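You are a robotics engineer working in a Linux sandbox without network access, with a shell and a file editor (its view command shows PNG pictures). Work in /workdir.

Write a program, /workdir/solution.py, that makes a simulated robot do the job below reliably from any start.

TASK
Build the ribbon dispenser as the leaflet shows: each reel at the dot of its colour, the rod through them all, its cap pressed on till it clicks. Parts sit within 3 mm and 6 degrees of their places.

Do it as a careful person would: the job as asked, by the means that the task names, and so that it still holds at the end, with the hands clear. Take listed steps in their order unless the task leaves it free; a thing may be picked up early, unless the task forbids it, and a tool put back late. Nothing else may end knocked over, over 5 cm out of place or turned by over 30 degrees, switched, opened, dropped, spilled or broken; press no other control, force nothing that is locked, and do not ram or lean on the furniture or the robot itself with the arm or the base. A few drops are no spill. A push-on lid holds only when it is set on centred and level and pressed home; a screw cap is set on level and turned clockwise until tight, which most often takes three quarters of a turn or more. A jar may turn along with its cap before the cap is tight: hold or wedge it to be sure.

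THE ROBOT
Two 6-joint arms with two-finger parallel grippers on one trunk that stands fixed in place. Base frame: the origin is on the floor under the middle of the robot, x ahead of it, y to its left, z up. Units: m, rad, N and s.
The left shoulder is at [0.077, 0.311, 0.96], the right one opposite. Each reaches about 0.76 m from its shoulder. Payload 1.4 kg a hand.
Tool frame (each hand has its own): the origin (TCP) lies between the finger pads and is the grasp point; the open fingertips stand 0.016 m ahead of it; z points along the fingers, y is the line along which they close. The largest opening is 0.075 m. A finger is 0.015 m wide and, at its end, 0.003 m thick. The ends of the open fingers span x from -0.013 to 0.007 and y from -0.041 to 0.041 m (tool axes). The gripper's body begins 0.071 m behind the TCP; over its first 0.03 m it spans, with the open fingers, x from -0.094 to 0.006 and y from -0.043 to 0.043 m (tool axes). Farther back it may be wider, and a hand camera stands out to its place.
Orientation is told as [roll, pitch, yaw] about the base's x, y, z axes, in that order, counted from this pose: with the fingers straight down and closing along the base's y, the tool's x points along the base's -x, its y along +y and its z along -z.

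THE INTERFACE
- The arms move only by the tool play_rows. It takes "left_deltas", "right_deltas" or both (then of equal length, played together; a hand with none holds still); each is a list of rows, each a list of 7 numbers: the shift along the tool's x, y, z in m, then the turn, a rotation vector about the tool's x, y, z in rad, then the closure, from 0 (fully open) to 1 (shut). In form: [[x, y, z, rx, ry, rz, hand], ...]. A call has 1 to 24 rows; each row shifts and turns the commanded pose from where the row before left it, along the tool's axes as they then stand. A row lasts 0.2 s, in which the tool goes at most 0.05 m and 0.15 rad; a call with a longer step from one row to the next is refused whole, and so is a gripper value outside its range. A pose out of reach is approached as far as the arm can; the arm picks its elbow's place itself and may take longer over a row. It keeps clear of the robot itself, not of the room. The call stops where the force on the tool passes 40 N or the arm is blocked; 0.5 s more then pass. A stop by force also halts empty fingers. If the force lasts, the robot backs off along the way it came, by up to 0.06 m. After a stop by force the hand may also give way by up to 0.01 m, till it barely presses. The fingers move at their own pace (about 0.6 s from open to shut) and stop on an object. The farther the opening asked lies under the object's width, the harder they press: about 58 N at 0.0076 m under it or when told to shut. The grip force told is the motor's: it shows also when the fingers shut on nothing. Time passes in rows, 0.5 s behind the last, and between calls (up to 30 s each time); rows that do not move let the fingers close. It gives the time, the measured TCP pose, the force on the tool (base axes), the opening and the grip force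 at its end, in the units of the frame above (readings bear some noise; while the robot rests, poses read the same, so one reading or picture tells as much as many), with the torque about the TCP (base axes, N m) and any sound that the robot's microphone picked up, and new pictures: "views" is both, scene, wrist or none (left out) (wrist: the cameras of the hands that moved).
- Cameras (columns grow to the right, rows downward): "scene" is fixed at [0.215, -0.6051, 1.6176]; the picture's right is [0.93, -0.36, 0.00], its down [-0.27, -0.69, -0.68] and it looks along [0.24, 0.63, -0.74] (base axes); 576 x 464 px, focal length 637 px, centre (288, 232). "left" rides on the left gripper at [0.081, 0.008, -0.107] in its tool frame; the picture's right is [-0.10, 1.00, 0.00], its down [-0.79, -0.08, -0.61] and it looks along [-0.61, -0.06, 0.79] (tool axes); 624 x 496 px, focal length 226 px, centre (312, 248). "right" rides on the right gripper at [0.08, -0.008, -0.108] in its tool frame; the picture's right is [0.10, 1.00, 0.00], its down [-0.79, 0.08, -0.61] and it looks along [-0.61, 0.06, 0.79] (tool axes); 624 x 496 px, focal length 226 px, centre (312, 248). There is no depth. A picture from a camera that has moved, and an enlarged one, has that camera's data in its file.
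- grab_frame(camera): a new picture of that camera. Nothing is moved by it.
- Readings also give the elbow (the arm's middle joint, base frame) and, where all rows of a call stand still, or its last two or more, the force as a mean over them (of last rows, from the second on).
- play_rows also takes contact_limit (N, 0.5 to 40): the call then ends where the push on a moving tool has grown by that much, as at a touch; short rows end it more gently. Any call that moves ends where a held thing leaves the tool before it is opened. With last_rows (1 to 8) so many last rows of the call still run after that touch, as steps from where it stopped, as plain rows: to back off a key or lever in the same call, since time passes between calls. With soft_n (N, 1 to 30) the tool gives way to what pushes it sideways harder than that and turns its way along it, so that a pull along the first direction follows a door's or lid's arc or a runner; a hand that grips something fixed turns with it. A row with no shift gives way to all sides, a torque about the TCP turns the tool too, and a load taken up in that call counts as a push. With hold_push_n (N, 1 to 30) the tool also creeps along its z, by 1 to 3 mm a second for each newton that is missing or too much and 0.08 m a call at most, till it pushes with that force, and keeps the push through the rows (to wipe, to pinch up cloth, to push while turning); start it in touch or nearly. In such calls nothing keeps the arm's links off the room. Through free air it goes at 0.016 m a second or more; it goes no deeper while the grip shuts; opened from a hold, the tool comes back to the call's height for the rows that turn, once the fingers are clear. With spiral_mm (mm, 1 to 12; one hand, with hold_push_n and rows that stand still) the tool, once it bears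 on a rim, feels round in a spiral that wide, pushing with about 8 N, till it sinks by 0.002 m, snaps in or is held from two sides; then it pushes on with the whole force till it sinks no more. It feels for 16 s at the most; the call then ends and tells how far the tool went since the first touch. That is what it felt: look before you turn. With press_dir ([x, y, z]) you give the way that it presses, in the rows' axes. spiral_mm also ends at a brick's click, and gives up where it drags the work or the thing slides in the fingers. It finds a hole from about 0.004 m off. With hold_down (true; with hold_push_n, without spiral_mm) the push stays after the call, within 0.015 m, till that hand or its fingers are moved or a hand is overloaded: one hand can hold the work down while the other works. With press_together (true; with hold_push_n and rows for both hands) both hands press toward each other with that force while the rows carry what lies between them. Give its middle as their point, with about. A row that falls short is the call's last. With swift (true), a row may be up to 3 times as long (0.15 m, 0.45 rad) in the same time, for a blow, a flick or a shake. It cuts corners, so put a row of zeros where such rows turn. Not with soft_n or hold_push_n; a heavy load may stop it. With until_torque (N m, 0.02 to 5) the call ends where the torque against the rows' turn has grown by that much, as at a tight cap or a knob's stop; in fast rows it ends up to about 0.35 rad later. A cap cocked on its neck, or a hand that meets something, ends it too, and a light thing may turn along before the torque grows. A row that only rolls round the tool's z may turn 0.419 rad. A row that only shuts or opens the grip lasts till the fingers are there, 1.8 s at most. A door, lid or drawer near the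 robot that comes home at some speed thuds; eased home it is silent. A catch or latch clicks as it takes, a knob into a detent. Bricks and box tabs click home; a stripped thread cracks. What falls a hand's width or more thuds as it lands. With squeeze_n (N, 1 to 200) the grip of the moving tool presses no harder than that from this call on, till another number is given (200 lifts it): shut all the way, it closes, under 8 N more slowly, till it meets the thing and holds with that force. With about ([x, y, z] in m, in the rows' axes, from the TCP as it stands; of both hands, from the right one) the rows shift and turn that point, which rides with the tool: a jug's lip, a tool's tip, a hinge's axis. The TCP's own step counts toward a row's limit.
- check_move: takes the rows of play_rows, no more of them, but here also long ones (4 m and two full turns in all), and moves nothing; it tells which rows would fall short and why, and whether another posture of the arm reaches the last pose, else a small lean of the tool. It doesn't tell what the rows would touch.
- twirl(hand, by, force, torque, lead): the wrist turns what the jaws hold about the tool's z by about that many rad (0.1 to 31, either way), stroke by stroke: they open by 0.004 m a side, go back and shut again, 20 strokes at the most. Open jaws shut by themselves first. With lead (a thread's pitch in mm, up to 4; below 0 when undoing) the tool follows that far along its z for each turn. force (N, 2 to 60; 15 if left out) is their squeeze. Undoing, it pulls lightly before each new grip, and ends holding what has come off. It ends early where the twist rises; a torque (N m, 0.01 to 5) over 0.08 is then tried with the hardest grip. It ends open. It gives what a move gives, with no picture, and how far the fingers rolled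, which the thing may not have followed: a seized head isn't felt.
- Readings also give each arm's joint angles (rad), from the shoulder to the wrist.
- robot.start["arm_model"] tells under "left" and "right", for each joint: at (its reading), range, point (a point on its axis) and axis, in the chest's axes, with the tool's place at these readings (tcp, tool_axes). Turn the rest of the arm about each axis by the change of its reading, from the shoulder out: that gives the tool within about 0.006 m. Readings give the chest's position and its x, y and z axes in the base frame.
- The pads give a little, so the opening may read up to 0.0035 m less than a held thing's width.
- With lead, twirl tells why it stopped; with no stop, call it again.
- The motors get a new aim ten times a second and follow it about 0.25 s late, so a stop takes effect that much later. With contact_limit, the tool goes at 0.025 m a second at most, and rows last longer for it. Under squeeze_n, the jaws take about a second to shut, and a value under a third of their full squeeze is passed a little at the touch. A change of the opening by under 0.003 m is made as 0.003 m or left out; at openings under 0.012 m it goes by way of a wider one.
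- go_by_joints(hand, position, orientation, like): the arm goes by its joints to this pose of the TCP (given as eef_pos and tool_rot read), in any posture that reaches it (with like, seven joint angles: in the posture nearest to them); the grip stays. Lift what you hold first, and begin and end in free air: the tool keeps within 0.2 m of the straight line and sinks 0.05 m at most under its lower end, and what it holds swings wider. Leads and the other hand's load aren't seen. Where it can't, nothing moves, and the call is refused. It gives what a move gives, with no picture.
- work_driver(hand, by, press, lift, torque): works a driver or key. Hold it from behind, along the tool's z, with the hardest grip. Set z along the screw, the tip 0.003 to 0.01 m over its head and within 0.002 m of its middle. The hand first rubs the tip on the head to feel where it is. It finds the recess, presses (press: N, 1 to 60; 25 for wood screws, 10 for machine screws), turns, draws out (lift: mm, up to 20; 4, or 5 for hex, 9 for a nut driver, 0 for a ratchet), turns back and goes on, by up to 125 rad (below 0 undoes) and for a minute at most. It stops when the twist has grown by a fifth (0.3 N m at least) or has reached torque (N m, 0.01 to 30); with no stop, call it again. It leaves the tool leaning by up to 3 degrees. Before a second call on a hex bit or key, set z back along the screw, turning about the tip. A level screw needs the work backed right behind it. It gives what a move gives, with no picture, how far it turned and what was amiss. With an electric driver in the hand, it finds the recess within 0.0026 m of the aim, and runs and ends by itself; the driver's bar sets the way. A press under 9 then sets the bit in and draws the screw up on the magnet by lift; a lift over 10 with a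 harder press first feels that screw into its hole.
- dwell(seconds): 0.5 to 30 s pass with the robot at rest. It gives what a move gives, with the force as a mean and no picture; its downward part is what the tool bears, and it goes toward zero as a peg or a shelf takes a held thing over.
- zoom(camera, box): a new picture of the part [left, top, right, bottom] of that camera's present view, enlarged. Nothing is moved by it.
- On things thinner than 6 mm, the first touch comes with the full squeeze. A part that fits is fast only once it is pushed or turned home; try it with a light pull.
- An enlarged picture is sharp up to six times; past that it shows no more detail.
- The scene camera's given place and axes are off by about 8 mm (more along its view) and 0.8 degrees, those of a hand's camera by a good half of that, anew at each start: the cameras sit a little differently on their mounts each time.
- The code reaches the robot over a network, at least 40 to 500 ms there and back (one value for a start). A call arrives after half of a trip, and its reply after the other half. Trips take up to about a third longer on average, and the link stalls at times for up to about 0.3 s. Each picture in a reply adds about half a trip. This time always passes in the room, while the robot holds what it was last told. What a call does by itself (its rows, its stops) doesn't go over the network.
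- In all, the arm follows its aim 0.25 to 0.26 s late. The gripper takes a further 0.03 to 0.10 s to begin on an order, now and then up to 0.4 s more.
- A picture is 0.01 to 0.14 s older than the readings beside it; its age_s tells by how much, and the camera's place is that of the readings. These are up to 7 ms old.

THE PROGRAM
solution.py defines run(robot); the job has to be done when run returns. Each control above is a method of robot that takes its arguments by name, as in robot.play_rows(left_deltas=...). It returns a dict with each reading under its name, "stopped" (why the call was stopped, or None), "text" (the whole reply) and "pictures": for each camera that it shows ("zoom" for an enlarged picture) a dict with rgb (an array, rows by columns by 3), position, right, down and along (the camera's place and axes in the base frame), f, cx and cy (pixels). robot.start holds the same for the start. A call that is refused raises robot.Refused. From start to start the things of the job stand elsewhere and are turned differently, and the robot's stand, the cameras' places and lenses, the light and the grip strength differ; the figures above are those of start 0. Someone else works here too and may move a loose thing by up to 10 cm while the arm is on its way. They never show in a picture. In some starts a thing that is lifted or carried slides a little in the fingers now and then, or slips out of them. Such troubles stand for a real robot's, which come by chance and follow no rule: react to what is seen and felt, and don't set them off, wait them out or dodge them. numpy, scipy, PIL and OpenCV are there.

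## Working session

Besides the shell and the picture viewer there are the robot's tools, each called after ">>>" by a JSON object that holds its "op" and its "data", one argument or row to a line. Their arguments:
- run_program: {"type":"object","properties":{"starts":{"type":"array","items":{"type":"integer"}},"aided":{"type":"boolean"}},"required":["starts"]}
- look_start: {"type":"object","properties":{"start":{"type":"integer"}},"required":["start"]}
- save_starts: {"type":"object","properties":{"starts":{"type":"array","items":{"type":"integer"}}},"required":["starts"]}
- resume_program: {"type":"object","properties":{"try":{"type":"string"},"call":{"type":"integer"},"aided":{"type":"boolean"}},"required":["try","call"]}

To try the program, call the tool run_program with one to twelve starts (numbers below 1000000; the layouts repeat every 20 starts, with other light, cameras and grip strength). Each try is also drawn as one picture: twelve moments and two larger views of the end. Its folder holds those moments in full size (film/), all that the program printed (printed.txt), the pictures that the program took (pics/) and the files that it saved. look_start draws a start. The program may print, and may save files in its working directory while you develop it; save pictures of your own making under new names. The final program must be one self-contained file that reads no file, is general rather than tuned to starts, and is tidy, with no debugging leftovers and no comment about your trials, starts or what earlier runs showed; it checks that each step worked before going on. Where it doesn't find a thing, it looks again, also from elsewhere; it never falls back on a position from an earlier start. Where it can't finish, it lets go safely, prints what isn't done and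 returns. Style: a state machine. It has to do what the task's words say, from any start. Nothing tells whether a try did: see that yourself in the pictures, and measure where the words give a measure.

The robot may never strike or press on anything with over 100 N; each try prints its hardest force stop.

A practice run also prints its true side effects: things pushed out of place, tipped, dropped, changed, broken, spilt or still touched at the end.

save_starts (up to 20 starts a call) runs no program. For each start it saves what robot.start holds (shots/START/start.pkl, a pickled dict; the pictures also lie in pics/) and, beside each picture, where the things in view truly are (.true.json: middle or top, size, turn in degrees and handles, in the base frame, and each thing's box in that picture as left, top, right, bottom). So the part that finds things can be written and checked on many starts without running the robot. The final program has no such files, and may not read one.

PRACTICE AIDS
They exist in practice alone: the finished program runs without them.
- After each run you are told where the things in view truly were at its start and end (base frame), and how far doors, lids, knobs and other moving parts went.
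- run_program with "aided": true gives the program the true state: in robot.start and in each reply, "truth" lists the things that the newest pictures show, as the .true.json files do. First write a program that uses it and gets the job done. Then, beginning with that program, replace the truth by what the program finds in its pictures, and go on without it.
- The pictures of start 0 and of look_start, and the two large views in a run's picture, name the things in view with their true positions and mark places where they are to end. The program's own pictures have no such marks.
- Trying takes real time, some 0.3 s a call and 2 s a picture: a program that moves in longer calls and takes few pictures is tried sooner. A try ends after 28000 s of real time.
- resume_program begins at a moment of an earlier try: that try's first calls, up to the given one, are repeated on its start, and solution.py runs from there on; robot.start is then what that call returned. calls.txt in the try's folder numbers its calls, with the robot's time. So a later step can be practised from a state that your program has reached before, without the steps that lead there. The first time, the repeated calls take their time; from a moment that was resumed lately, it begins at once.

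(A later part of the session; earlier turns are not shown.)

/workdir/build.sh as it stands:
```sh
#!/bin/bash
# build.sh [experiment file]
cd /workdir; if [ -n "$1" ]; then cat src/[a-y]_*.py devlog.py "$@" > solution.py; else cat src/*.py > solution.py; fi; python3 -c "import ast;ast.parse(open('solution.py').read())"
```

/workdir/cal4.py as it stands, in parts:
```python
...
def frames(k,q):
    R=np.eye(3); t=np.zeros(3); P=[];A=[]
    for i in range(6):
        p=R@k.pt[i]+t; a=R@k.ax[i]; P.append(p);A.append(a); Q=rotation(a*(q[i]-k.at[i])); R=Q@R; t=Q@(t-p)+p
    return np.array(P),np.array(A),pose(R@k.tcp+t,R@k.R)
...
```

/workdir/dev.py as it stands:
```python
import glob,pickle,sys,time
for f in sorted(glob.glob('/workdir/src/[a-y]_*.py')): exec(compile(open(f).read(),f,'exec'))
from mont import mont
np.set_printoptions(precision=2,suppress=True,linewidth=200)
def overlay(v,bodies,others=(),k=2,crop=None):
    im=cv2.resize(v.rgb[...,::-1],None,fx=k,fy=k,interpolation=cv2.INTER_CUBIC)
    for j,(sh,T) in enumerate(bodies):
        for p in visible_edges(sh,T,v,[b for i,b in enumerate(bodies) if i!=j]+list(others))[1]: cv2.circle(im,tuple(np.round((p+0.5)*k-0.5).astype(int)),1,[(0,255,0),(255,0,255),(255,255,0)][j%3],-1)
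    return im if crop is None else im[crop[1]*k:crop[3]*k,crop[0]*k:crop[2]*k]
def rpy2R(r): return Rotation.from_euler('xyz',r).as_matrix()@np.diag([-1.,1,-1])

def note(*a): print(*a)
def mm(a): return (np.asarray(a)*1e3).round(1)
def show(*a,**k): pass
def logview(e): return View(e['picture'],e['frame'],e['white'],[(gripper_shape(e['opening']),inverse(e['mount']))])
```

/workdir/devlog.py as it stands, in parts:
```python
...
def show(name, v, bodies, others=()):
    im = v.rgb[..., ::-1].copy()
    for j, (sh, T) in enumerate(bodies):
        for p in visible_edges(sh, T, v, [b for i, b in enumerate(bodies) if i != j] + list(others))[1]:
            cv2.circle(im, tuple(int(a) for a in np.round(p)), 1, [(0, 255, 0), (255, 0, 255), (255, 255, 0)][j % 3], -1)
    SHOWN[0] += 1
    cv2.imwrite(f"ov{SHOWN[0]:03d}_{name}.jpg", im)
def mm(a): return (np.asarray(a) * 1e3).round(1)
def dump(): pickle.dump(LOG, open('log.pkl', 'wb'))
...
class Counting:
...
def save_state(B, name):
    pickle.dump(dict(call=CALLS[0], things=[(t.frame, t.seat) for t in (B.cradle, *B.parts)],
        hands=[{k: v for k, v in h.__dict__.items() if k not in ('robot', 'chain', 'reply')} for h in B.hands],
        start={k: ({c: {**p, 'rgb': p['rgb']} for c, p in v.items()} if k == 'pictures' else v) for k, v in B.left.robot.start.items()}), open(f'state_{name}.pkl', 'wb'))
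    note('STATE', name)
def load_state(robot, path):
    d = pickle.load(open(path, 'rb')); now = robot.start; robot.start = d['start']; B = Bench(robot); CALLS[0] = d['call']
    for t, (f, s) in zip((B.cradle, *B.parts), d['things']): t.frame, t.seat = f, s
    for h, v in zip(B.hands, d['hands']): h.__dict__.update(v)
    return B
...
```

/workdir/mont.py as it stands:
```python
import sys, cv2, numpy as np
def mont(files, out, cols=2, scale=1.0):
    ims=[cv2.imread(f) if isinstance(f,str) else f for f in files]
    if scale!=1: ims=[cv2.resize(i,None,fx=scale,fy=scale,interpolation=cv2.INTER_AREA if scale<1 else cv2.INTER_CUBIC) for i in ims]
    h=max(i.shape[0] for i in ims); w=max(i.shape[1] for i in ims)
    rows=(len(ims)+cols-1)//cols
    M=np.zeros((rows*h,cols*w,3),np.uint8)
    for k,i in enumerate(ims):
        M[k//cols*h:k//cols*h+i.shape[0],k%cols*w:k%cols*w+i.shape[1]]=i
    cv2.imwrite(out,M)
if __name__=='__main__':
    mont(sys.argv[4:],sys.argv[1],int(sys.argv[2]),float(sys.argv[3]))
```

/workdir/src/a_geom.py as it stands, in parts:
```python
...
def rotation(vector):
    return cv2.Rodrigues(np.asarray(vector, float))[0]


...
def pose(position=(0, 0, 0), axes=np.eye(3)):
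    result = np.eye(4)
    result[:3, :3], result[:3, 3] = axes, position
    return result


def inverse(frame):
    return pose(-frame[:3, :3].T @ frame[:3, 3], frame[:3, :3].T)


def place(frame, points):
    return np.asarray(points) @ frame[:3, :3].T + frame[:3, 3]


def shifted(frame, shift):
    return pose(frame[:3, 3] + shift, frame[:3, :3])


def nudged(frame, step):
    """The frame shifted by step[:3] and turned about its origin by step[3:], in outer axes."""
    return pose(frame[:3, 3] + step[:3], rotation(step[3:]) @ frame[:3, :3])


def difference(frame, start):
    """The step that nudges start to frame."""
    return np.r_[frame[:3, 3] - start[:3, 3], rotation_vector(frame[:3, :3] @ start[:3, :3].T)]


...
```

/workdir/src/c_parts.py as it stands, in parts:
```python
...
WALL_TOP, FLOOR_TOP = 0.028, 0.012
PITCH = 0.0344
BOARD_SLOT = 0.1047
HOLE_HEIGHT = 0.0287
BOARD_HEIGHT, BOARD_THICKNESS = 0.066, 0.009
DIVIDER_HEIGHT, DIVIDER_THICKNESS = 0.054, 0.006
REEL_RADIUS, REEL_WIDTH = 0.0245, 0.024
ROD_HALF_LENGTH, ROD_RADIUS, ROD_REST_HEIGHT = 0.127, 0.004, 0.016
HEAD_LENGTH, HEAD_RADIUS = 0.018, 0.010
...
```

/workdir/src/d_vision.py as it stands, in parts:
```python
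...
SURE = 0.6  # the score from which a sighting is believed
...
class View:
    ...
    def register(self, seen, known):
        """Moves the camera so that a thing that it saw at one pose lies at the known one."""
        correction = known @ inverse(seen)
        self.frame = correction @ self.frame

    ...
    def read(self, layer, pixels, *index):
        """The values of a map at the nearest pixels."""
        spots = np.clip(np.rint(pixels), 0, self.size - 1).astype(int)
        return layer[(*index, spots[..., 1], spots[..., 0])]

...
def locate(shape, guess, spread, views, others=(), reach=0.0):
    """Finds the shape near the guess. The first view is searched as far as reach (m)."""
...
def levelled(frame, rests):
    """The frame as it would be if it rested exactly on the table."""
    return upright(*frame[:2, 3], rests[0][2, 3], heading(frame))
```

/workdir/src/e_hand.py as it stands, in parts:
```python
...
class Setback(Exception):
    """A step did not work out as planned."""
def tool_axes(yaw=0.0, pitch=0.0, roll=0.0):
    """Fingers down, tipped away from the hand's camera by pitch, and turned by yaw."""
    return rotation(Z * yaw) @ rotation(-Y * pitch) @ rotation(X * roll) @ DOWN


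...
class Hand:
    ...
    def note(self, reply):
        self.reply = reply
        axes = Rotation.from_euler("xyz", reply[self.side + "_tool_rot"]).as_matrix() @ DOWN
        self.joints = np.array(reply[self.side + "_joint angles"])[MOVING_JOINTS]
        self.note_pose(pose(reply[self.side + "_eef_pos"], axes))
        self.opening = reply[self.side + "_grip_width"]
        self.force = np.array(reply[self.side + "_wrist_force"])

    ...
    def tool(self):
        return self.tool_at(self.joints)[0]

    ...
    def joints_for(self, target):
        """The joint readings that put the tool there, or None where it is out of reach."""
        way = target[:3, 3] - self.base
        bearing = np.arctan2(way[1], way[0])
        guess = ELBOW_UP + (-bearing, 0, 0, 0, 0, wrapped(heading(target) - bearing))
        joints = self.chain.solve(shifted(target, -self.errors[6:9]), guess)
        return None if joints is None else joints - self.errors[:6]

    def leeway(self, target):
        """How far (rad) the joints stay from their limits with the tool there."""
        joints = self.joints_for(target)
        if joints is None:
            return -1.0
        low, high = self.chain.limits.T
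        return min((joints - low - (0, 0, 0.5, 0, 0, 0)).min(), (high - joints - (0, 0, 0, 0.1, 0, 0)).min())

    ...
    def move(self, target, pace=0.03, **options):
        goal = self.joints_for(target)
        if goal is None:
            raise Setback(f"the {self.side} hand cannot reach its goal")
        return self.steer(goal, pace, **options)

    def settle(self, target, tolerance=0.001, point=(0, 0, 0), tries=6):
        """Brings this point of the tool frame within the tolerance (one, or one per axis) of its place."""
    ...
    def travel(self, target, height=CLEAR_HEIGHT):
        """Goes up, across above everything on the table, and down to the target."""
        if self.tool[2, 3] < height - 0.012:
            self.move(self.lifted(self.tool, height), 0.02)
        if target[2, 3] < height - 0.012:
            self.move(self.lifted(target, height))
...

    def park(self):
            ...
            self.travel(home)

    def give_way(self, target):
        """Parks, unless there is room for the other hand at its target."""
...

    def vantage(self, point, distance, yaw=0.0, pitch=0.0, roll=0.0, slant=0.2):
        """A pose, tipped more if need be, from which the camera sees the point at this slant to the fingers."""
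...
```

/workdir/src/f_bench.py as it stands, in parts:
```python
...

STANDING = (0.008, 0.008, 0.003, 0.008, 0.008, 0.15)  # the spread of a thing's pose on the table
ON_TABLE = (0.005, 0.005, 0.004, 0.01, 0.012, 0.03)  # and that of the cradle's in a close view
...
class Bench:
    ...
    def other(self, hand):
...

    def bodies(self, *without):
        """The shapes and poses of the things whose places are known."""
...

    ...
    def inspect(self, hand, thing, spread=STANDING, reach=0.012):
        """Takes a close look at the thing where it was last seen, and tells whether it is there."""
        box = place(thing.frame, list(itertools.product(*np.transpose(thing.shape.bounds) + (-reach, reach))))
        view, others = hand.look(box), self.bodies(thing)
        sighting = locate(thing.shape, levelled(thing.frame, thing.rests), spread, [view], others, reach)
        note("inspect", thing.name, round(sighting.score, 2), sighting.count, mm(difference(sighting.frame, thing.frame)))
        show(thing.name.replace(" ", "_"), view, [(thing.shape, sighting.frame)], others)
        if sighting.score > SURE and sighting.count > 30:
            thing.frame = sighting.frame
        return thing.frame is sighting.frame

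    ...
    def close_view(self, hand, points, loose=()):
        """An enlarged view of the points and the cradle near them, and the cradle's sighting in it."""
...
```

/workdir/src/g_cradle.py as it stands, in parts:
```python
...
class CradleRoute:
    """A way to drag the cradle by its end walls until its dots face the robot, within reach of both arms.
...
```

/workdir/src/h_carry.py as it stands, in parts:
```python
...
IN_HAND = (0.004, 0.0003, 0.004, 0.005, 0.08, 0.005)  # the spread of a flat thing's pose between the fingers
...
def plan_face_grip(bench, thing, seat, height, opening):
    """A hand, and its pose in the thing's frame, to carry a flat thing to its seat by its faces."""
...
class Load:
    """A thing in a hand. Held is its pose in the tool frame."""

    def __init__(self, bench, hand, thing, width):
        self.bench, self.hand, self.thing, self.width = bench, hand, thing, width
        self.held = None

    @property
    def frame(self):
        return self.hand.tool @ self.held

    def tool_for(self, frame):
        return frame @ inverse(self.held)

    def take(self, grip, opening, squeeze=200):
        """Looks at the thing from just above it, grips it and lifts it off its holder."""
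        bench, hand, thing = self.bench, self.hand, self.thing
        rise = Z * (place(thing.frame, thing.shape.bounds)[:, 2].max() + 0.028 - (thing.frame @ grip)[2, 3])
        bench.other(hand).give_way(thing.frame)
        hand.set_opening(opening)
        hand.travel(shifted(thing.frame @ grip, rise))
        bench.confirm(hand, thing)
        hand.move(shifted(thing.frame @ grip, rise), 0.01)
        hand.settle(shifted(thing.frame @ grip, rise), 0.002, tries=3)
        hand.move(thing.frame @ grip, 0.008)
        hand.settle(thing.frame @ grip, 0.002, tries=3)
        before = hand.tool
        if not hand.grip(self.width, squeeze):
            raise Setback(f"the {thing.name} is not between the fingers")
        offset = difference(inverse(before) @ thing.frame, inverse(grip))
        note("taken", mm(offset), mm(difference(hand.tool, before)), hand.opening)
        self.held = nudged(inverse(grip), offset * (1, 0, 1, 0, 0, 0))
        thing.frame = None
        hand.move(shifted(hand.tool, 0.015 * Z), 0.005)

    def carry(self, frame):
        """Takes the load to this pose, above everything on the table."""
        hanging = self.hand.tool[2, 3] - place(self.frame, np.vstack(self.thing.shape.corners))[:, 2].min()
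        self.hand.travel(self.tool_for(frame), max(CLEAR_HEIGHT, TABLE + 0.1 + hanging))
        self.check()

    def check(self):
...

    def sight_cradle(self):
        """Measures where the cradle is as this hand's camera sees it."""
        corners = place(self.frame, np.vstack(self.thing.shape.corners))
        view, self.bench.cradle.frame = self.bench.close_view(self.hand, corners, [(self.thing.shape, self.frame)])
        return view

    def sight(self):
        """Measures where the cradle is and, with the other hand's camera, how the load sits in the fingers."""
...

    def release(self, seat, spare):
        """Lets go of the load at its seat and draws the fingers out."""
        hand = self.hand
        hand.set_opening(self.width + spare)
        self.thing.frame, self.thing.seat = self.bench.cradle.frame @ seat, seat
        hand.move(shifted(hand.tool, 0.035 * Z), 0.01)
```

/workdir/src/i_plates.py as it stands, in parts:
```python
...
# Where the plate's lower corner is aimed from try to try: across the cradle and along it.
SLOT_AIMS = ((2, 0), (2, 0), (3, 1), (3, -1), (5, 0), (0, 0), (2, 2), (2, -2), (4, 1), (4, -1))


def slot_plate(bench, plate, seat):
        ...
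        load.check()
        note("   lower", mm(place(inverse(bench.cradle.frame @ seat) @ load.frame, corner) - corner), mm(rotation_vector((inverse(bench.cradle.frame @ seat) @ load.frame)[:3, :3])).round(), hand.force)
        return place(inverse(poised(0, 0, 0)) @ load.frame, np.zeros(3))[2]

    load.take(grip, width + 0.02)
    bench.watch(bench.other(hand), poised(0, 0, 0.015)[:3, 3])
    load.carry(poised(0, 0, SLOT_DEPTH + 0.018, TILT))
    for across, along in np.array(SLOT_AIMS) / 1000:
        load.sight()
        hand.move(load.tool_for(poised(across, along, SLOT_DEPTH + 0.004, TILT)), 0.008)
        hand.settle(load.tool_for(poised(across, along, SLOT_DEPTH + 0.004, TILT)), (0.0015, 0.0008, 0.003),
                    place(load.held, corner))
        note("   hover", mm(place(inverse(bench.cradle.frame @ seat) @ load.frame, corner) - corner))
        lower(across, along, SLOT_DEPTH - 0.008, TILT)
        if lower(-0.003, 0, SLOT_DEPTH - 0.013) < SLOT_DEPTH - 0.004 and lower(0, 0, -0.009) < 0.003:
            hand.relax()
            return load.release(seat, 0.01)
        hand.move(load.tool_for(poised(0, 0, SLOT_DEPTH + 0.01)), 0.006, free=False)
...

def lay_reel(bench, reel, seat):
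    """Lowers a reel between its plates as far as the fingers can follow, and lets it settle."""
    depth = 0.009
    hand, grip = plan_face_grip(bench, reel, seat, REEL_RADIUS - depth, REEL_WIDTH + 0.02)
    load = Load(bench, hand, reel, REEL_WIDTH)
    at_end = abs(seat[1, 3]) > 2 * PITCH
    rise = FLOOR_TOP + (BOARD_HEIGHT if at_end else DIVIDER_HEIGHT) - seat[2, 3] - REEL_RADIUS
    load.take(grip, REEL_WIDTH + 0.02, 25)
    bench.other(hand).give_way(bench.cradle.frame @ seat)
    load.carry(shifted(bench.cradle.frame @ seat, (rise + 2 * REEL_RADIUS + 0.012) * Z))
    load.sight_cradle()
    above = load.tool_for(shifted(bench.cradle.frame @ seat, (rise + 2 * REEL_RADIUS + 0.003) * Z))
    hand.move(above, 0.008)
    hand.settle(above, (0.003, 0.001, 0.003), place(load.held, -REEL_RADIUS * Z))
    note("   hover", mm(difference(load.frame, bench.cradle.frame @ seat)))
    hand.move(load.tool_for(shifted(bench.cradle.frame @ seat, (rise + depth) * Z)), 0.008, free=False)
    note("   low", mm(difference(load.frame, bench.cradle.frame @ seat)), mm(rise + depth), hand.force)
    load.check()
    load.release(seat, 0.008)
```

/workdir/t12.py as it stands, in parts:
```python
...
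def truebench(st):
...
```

```bash
cd /workdir
python3 - <<'EOF'
s=open('/workdir/src/i_plates.py').read()
old=s[s.index('def lay_reel('):]
new='''def lay_reel(bench, reel, seat):
    """Lowers a reel between its plates as far as the fingers can follow, and lets it settle."""
    depth = 0.009
    hand, grip = plan_face_grip(bench, reel, seat, REEL_RADIUS - depth, REEL_WIDTH + 0.02)
    load = Load(bench, hand, reel, REEL_WIDTH)
    plate_top = FLOOR_TOP + (BOARD_HEIGHT if abs(seat[1, 3]) > 2 * PITCH else DIVIDER_HEIGHT) - seat[2, 3]
    lowest = plate_top - REEL_RADIUS + depth

    def poised(along, height):
        return bench.cradle.frame @ seat @ pose((0, along, height))

    def height():
        return (inverse(poised(0, 0)) @ load.frame)[2, 3]

    load.take(grip, REEL_WIDTH + 0.02, 25)
    bench.other(hand).give_way(poised(0, 0))
    load.carry(poised(0, plate_top + REEL_RADIUS + 0.014))
    for along in np.array(BAY_AIMS) / 1000:
        load.sight_cradle()
        hover = min(plate_top + REEL_RADIUS + 0.002, height())
        hand.move(load.tool_for(poised(along, hover)), 0.008)
        hand.settle(load.tool_for(poised(along, hover)), (0.003, 0.0008, 0.004), place(load.held, -REEL_RADIUS * Z))
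        note("   hover", mm(difference(load.frame, poised(0, 0))))
        for level in np.linspace(hover, lowest, int((hover - lowest) / 0.011) + 2)[1:]:
            hand.move(load.tool_for(poised(along * (level > plate_top), level)), 0.006, free=False)
            load.check()
            note("   low", mm(difference(load.frame, poised(0, 0))), mm(level), hand.force)
            if height() > level + 0.007:
                break
        if height() < lowest + 0.007:
            return load.release(seat, 0.008)
        hand.move(load.tool_for(poised(0, height() + 0.007)), 0.006, free=False)
    raise Setback(f"the {reel.name} does not go into its bay")
'''
s=s.replace(old,new).replace("(4, 1), (4, -1))\n","(4, 1), (4, -1))\nBAY_AIMS = (0, 0, 1.5, -1.5, 3, -3)\n")
open('/workdir/src/i_plates.py','w').write(s)

s=open('/workdir/src/h_carry.py').read()
old=s[s.index('    def sight_cradle('):s.index('    def release(')]
new='''    @property
    def corners(self):
        return place(self.frame, np.vstack(self.thing.shape.corners))

    def sight_cradle(self):
        """Measures where the cradle is as this hand's camera sees it."""
        view, self.bench.cradle.frame = self.bench.close_view(self.hand, self.corners, [(self.thing.shape, self.frame)])
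        return view

    def side_view(self):
        """A view of the load from the other hand, brought in line with the cradle."""
        bench = self.bench
        view, cradle = bench.close_view(bench.other(self.hand), self.corners, [(self.thing.shape, self.frame)])
        view.register(cradle, bench.cradle.frame)
        return view

    def measure(self, views, spread):
        """Finds how the load sits in the fingers, and tells whether it was clearly seen."""
        bench, shape = self.bench, self.thing.shape
        sighting = locate(shape, self.frame, spread, views, bench.bodies(), 0.01)
        note("measure", round(sighting.score, 2), sighting.count, mm(difference(sighting.frame, self.frame)))
        for view in views: show("load", view, [(bench.cradle.shape, bench.cradle.frame), (shape, sighting.frame)], bench.bodies(bench.cradle))
        if sighting.score > SURE:
            self.held = inverse(self.hand.tool) @ sighting.frame
        return sighting.score > SURE

'''
s=s.replace(old,new)
s=s.replace("hanging = self.hand.tool[2, 3] - place(self.frame, np.vstack(self.thing.shape.corners))[:, 2].min()","hanging = self.hand.tool[2, 3] - self.corners[:, 2].min()")
s=s.replace("""        self.held = nudged(inverse(grip), offset * (1, 0, 1, 0, 0, 0))
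""","""        self.held = shifted(inverse(grip), offset[:3] * (1, 0, 1))
""")
open('/workdir/src/h_carry.py','w').write(s)
s=open('/workdir/src/i_plates.py').read()
s=s.replace("        load.sight()\n","        own = load.sight_cradle()\n        load.measure([load.side_view(), own], IN_HAND)\n")
open('/workdir/src/i_plates.py','w').write(s)
s=open('/workdir/src/f_bench.py').read()
s=s.replace("STANDING = (0.008, 0.008, 0.003,","STANDING = (0.008, 0.008, 0.0012,")
open('/workdir/src/f_bench.py','w').write(s)
EOF
cat > src/j_rod.py <<'EOF'


# ---------------------------------------------------------------- rod and cap

AXIS_HEIGHT = FLOOR_TOP + HOLE_HEIGHT
BOARD_FACE = BOARD_SLOT + BOARD_THICKNESS / 2
ROD_SEAT = pose((0, BOARD_FACE + HEAD_LENGTH - ROD_HALF_LENGTH, AXIS_HEIGHT))
ROD_TIP = np.array([0, -ROD_HALF_LENGTH, 0])
ROD_IN_HAND = (0.005, 0.003, 0.005, 0.04, 0.001, 0.03)
END_PITCH = 0.55


def end_grip(hand, along, depth, roll=0.0):
    """The tool's pose to hold a round part that lies along y, leaning away from the dispenser."""
    axes = rotation(-Y * roll) @ tool_axes(-hand.outward * np.pi / 2, END_PITCH)
    return pose(along * Y, axes) @ pose((0, 0, depth - 0.016))


def least_roll(hand, grip, frames):
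    """How far the grip has to be rolled about the part's axis for the arm to reach all the frames."""
    for roll in np.arange(0, 0.9, 0.05):
        if all(hand.leeway(frame @ pose(axes=rotation(-Y * roll)) @ grip) > 0.04 for frame in frames):
            return pose(axes=rotation(-Y * roll))
    raise Setback(f"the {hand.side} hand cannot reach that far")


def thread_rod(bench):
    """Takes the rod by its head and feeds it in from the red end."""
    hand, observer, rod, cradle = bench.left, bench.right, bench.rod, bench.cradle
    load = Load(bench, hand, rod, 2 * HEAD_RADIUS)
    grip = end_grip(hand, ROD_HALF_LENGTH - 0.005, 0.007)
    stroke = ROD_HALF_LENGTH * 2 - HEAD_LENGTH

    def drawn(out):
        return cradle.frame @ ROD_SEAT @ pose(out * Y) @ roll

    first = least_roll(hand, grip, [rod.frame, shifted(rod.frame, 0.04 * Z)])
    roll = least_roll(hand, grip, [cradle.frame @ ROD_SEAT @ pose(out * Y) for out in (0, 0.1, stroke + 0.03)])
    rod.frame = rod.frame @ first
    load.take(grip, 2 * HEAD_RADIUS + 0.02)
    observer.park()
    load.carry(drawn(stroke + 0.025))
    hand.settle(load.tool_for(drawn(stroke + 0.025)), 0.002, place(load.held, ROD_TIP))
    views = []
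    for distance, yaw, pitch, slant in ((0.31, 0.5, 0.6, 0.5), (0.33, 1.1, 0.1, 0.3)):
        observer.travel(observer.vantage(place(load.frame, ROD_TIP), distance, yaw, pitch, slant=slant))
        views.append(load.side_view())
    load.measure(views[::-1], ROD_IN_HAND)
    def say(tag): note(tag, mm(place(inverse(drawn(0)) @ load.frame, ROD_TIP) - ROD_TIP), mm(difference(load.frame, drawn(0))[3:]), hand.force)
    hand.move(load.tool_for(drawn(stroke + 0.006)), 0.008)
    hand.settle(load.tool_for(drawn(stroke + 0.006)), (0.001, 0.003, 0.001), place(load.held, ROD_TIP)); say("poised")
    load.measure([load.side_view()], ROD_IN_HAND)
    for out in np.arange(stroke - 0.012, -0.02, -0.02):
        hand.move(load.tool_for(drawn(max(out, -0.004))), 0.007, free=False); say(f"in {mm(out)}")
        if place(inverse(drawn(0)), load.frame[:3, 3])[1] > out + 0.012 and out > 0:
            break
    load.measure([load.side_view()], ROD_IN_HAND)
    return load
EOF
cat > e13.py <<'EOF'
def run(robot):
    robot=Counting(robot); B=load_state(robot,'/workdir/runs/020_start3/state_reels.pkl'); L,R=B.hands
    load=thread_rod(B); pickle.dump(load.held,open('held.pkl','wb')); save_state(B,'rod')
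EOF
python3 - <<'EOF'
s=open('/workdir/src/f_bench.py').read()
s=s.replace("sighting = locate(thing.shape, levelled(thing.frame, thing.rests), spread, [view], others, reach)","sighting = locate(thing.shape, levelled(thing.frame, thing.rests), spread, [view], others, reach)")
open('/workdir/src/f_bench.py','w').write(s)
s=open('/workdir/src/j_rod.py').read()
s=s.replace("""    rod.frame = rod.frame @ first
    load.take(grip, 2 * HEAD_RADIUS + 0.02)
""","""    load.take(first @ grip, 2 * HEAD_RADIUS + 0.02)
    load.held = load.held @ first
""")
open('/workdir/src/j_rod.py','w').write(s)
EOF
./build.sh e13.py
```

```text
(no output)
```

>>> {"op": "resume_program", "data": {
  "try": "020_start3",
  "call": 428
}}

```text
start 3: the program crashed; ended at 730 s after 0 calls; force stops 0; side effects: none; picture: runs/021_start3/film.png
truly, at the start (base frame, m): dispenser cradle middle [0.531, 0.042, 0.755], turned 55.0 degrees; end board middle [0.54, 0.24, 0.773], turned -90.0 degrees; end board middle [0.54, -0.14, 0.773], turned -90.0 degrees; divider middle [0.355, -0.14, 0.767], turned -90.0 degrees; divider middle [0.355, -0.195, 0.767], turned -90.0 degrees; divider middle [0.355, -0.25, 0.767], turned -90.0 degrees; divider middle [0.45, -0.17, 0.767], turned -90.0 degrees; divider middle [0.45, -0.225, 0.767], turned -90.0 degrees; red satin reel middle [0.45, 0.302, 0.765], turned 180.0 degrees; orange satin reel middle [0.355, 0.24, 0.765], turned 180.0 degrees; yellow satin reel middle [0.45, 0.364, 0.765], turned 180.0 degrees; green satin reel middle [0.355, 0.364, 0.765], turned 180.0 degrees; blue satin reel middle [0.45, 0.24, 0.765], turned 180.0 degrees; purple satin reel middle [0.355, 0.302, 0.765], turned 180.0 degrees; reel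 rod middle [0.355, 0.055, 0.756], turned -90.0 degrees; rod cap middle [0.54, -0.23, 0.749], turned 90.0 degrees
truly, at the end (base frame, m): dispenser cradle middle [0.435, 0.024, 0.755], turned -91.0 degrees; end board middle [0.438, 0.128, 0.787], turned -91.0 degrees; end board middle [0.433, -0.08, 0.787], turned -91.0 degrees; divider middle [0.434, -0.044, 0.781], turned -91.0 degrees; divider middle [0.435, -0.01, 0.781], turned -91.0 degrees; divider middle [0.435, 0.024, 0.781], turned -91.0 degrees; divider middle [0.436, 0.059, 0.781], turned -91.0 degrees; divider middle [0.437, 0.093, 0.781], turned -91.0 degrees; red satin reel middle [0.437, 0.111, 0.783], turned 179.0 degrees; orange satin reel middle [0.437, 0.077, 0.782], turned 163.0 degrees; yellow satin reel middle [0.436, 0.042, 0.783], turned 179.0 degrees; green satin reel middle [0.435, 0.008, 0.782], turned 179.0 degrees; blue satin reel middle [0.434, -0.025, 0.783], turned 179.0 degrees; purple satin reel middle [0.433, -0.064, 0.782], turned 179.0 degrees; reel rod middle [0.355, 0.055, 0.756], turned -90.0 degrees; rod cap middle [0.54, -0.23, 0.749], turned 90.0 degrees
Traceback (most recent call last):
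  File "solution.py", line 1459, in run
    load=thread_rod(B); pickle.dump(load.held,open('held.pkl','wb')); save_state(B,'rod')
  File "solution.py", line 1383, in thread_rod
    roll = least_roll(hand, grip, [cradle.frame @ ROD_SEAT @ pose(out * Y) for out in (0, 0.1, stroke + 0.03)])
  File "solution.py", line 1369, in least_roll
    raise Setback(f"the {hand.side} hand cannot reach that far")
<run_path>.Setback: the left hand cannot reach that far
```

```bash
cd /workdir; cut -c1-250 runs/021_start3/notes.txt | sed 's/  */ /g' | head -90; python3 mont.py v/a.png 3 1.0 runs/021_start3/ov*.jpg
```

```text
cut: runs/021_start3/notes.txt: No such file or directory
[ WARN:0@0.015] global loadsave.cpp:275 findDecoder imread_('runs/021_start3/ov*.jpg'): can't open/read file: check file path/integrity
Traceback (most recent call last):
  File "/workdir/mont.py", line 12, in <module>
    mont(sys.argv[4:],sys.argv[1],int(sys.argv[2]),float(sys.argv[3]))
    ~~~~^^^^^^^^^^^^^^^^^^^^^^^^^^^^^^^^^^^^^^^^^^^^^^^^^^^^^^^^^^^^^^
  File "/workdir/mont.py", line 5, in mont
    h=max(i.shape[0] for i in ims); w=max(i.shape[1] for i in ims)
  File "/workdir/mont.py", line 5, in <genexpr>
    h=max(i.shape[0] for i in ims); w=max(i.shape[1] for i in ims)
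          ^^^^^^^
AttributeError: 'NoneType' object has no attribute 'shape'
```

```bash
cd /workdir; cat > t16.py <<'EOF'
from t12 import *
B=truebench(3); h=B.left; print(h.chain.limits.T)
for st in (0,3,18):
    B=truebench(st); r=CradleRoute(B); C=r.frame(r.goal); print(st,r.goal); h=B.left
    for pitch in (0.3,0.55):
      for out in (0,.12,.266):
        o=[]
        for roll in (0,.2,.4,.6):
            G=C@ROD_SEAT@pose(out*Y)@pose((0,.122,0),rotation(-Y*roll)@tool_axes(-np.pi/2,pitch))@pose((0,0,-.009))
            q=h.joints_for(G); o.append(None if q is None else (q[2:].round(2).tolist()))
        print(pitch,out,*o)
EOF
python3 t16.py
```

```text
[[-2.58 -1.54  0.03 -1.54  0.03 -2.06]
 [ 3.02  2.06  3.05  1.54  3.11  2.06]]
0 (54, 2, 0)
0.3 0 [0.98, 1.02, 1.28, -1.26] [1.39, 0.62, 1.35, -1.25] [1.69, 0.25, 1.42, -1.25] [1.93, -0.11, 1.49, -1.26]
0.3 0.12 [1.13, 1.02, 1.27, -1.51] [1.51, 0.63, 1.28, -1.51] [1.81, 0.26, 1.3, -1.51] [2.05, -0.12, 1.31, -1.51]
0.3 0.266 [0.93, 1.21, 1.28, -1.82] [1.36, 0.81, 1.23, -1.84] [1.68, 0.44, 1.17, -1.85] [1.93, 0.07, 1.11, -1.85]
0.55 0 [1.12, 0.9, 1.03, -1.32] [1.49, 0.51, 1.08, -1.32] [1.77, 0.15, 1.13, -1.32] [2.0, -0.22, 1.18, -1.34]
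0.55 0.12 [1.12, 1.05, 1.02, -1.61] [1.49, 0.66, 1.01, -1.61] [1.79, 0.29, 1.01, -1.61] [2.03, -0.09, 1.0, -1.61]
0.55 0.266 [0.65, 1.45, 1.05, -1.95] [1.17, 1.02, 0.99, -1.98] [1.51, 0.66, 0.92, -2.01] [1.76, 0.31, 0.84, -2.02]
3 (44, 2, 0)
0.3 0 [1.69, 0.68, 1.29, -1.18] [1.94, 0.36, 1.37, -1.17] [2.17, 0.03, 1.46, -1.16] [2.37, -0.32, 1.56, -1.17]
0.3 0.12 [1.8, 0.72, 1.27, -1.49] [2.06, 0.4, 1.29, -1.49] [2.3, 0.05, 1.31, -1.49] [2.51, -0.33, 1.33, -1.49]
0.3 0.266 [1.66, 0.89, 1.28, -1.89] [1.92, 0.59, 1.22, -1.92] [2.15, 0.28, 1.15, -1.94] [2.36, -0.07, 1.07, -1.95]
0.55 0 [1.79, 0.56, 1.04, -1.26] [2.04, 0.23, 1.1, -1.25] [2.26, -0.1, 1.17, -1.25] [2.45, -0.46, 1.24, -1.27]
0.55 0.12 [1.79, 0.75, 1.02, -1.62] [2.04, 0.43, 1.01, -1.63] [2.28, 0.09, 1.0, -1.63] [2.48, -0.29, 0.99, -1.63]
0.55 0.266 [1.51, 1.08, 1.07, -2.04] [1.76, 0.81, 0.99, -2.09] [1.98, 0.53, 0.91, -2.14] [2.18, 0.24, 0.81, -2.18]
18 (36, 0, 0)
0.3 0 [2.04, 0.49, 1.31, -1.04] [2.24, 0.22, 1.42, -1.01] [2.43, -0.07, 1.55, -1.0] [2.6, -0.4, 1.69, -1.0]
0.3 0.12 [2.19, 0.54, 1.27, -1.41] [2.41, 0.25, 1.31, -1.39] [2.63, -0.07, 1.36, -1.38] [2.82, -0.47, 1.41, -1.37]
0.3 0.266 [2.08, 0.72, 1.29, -1.9] [2.3, 0.46, 1.22, -1.94] [2.5, 0.18, 1.14, -1.98] [2.69, -0.15, 1.04, -2.01]
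0.55 0 [2.16, 0.34, 1.07, -1.12] [2.37, 0.04, 1.16, -1.1] [2.56, -0.27, 1.26, -1.1] [2.72, -0.64, 1.37, -1.12]
0.55 0.12 [2.2, 0.55, 1.02, -1.56] [2.42, 0.26, 1.02, -1.56] [2.63, -0.07, 1.03, -1.55] [2.82, -0.47, 1.03, -1.55]
0.55 0.266 [1.96, 0.9, 1.08, -2.08] [2.15, 0.68, 1.0, -2.15] [2.34, 0.45, 0.9, -2.23] [2.5, 0.2, 0.79, -2.3]
```

```bash
cd /workdir && wc -l src/*.py *.py && cat build.sh
```

```text
    82 src/a_geom.py
   101 src/b_shape.py
   127 src/c_parts.py
   308 src/d_vision.py
   274 src/e_hand.py
   159 src/f_bench.py
   105 src/g_cradle.py
   110 src/h_carry.py
    79 src/i_plates.py
    58 src/j_rod.py
    68 cal1.py
    33 cal10.py
    30 cal11.py
    74 cal2.py
    11 cal3.py
    31 cal4.py
    12 cal5.py
    14 cal6.py
    18 cal7.py
    35 cal8.py
    39 cal9.py
    15 dev.py
    53 devlog.py
    22 e1.py
    24 e10.py
     8 e11.py
     6 e12.py
     3 e13.py
    17 e2.py
    36 e3.py
    27 e4.py
     6 e5.py
    10 e6.py
    16 e7.py
    17 e8.py
    25 e9.py
    26 kin.py
    38 lib0.py
    12 mont.py
    19 plot.py
  1459 solution.py
     7 t0.py
     9 t1.py
    14 t10.py
     6 t11.py
    17 t12.py
    18 t13.py
    11 t14.py
     9 t15.py
    11 t16.py
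    10 t2.py
    18 t3.py
     6 t4.py
     7 t5.py
     8 t6.py
     8 t7.py
     7 t8.py
    16 t9.py
    12 t9b.py
  3801 total
#!/bin/bash
# build.sh [experiment file]
cd /workdir; if [ -n "$1" ]; then cat src/[a-y]_*.py devlog.py "$@" > solution.py; else cat src/*.py > solution.py; fi; python3 -c "import ast;ast.parse(open('solution.py').read())"
```

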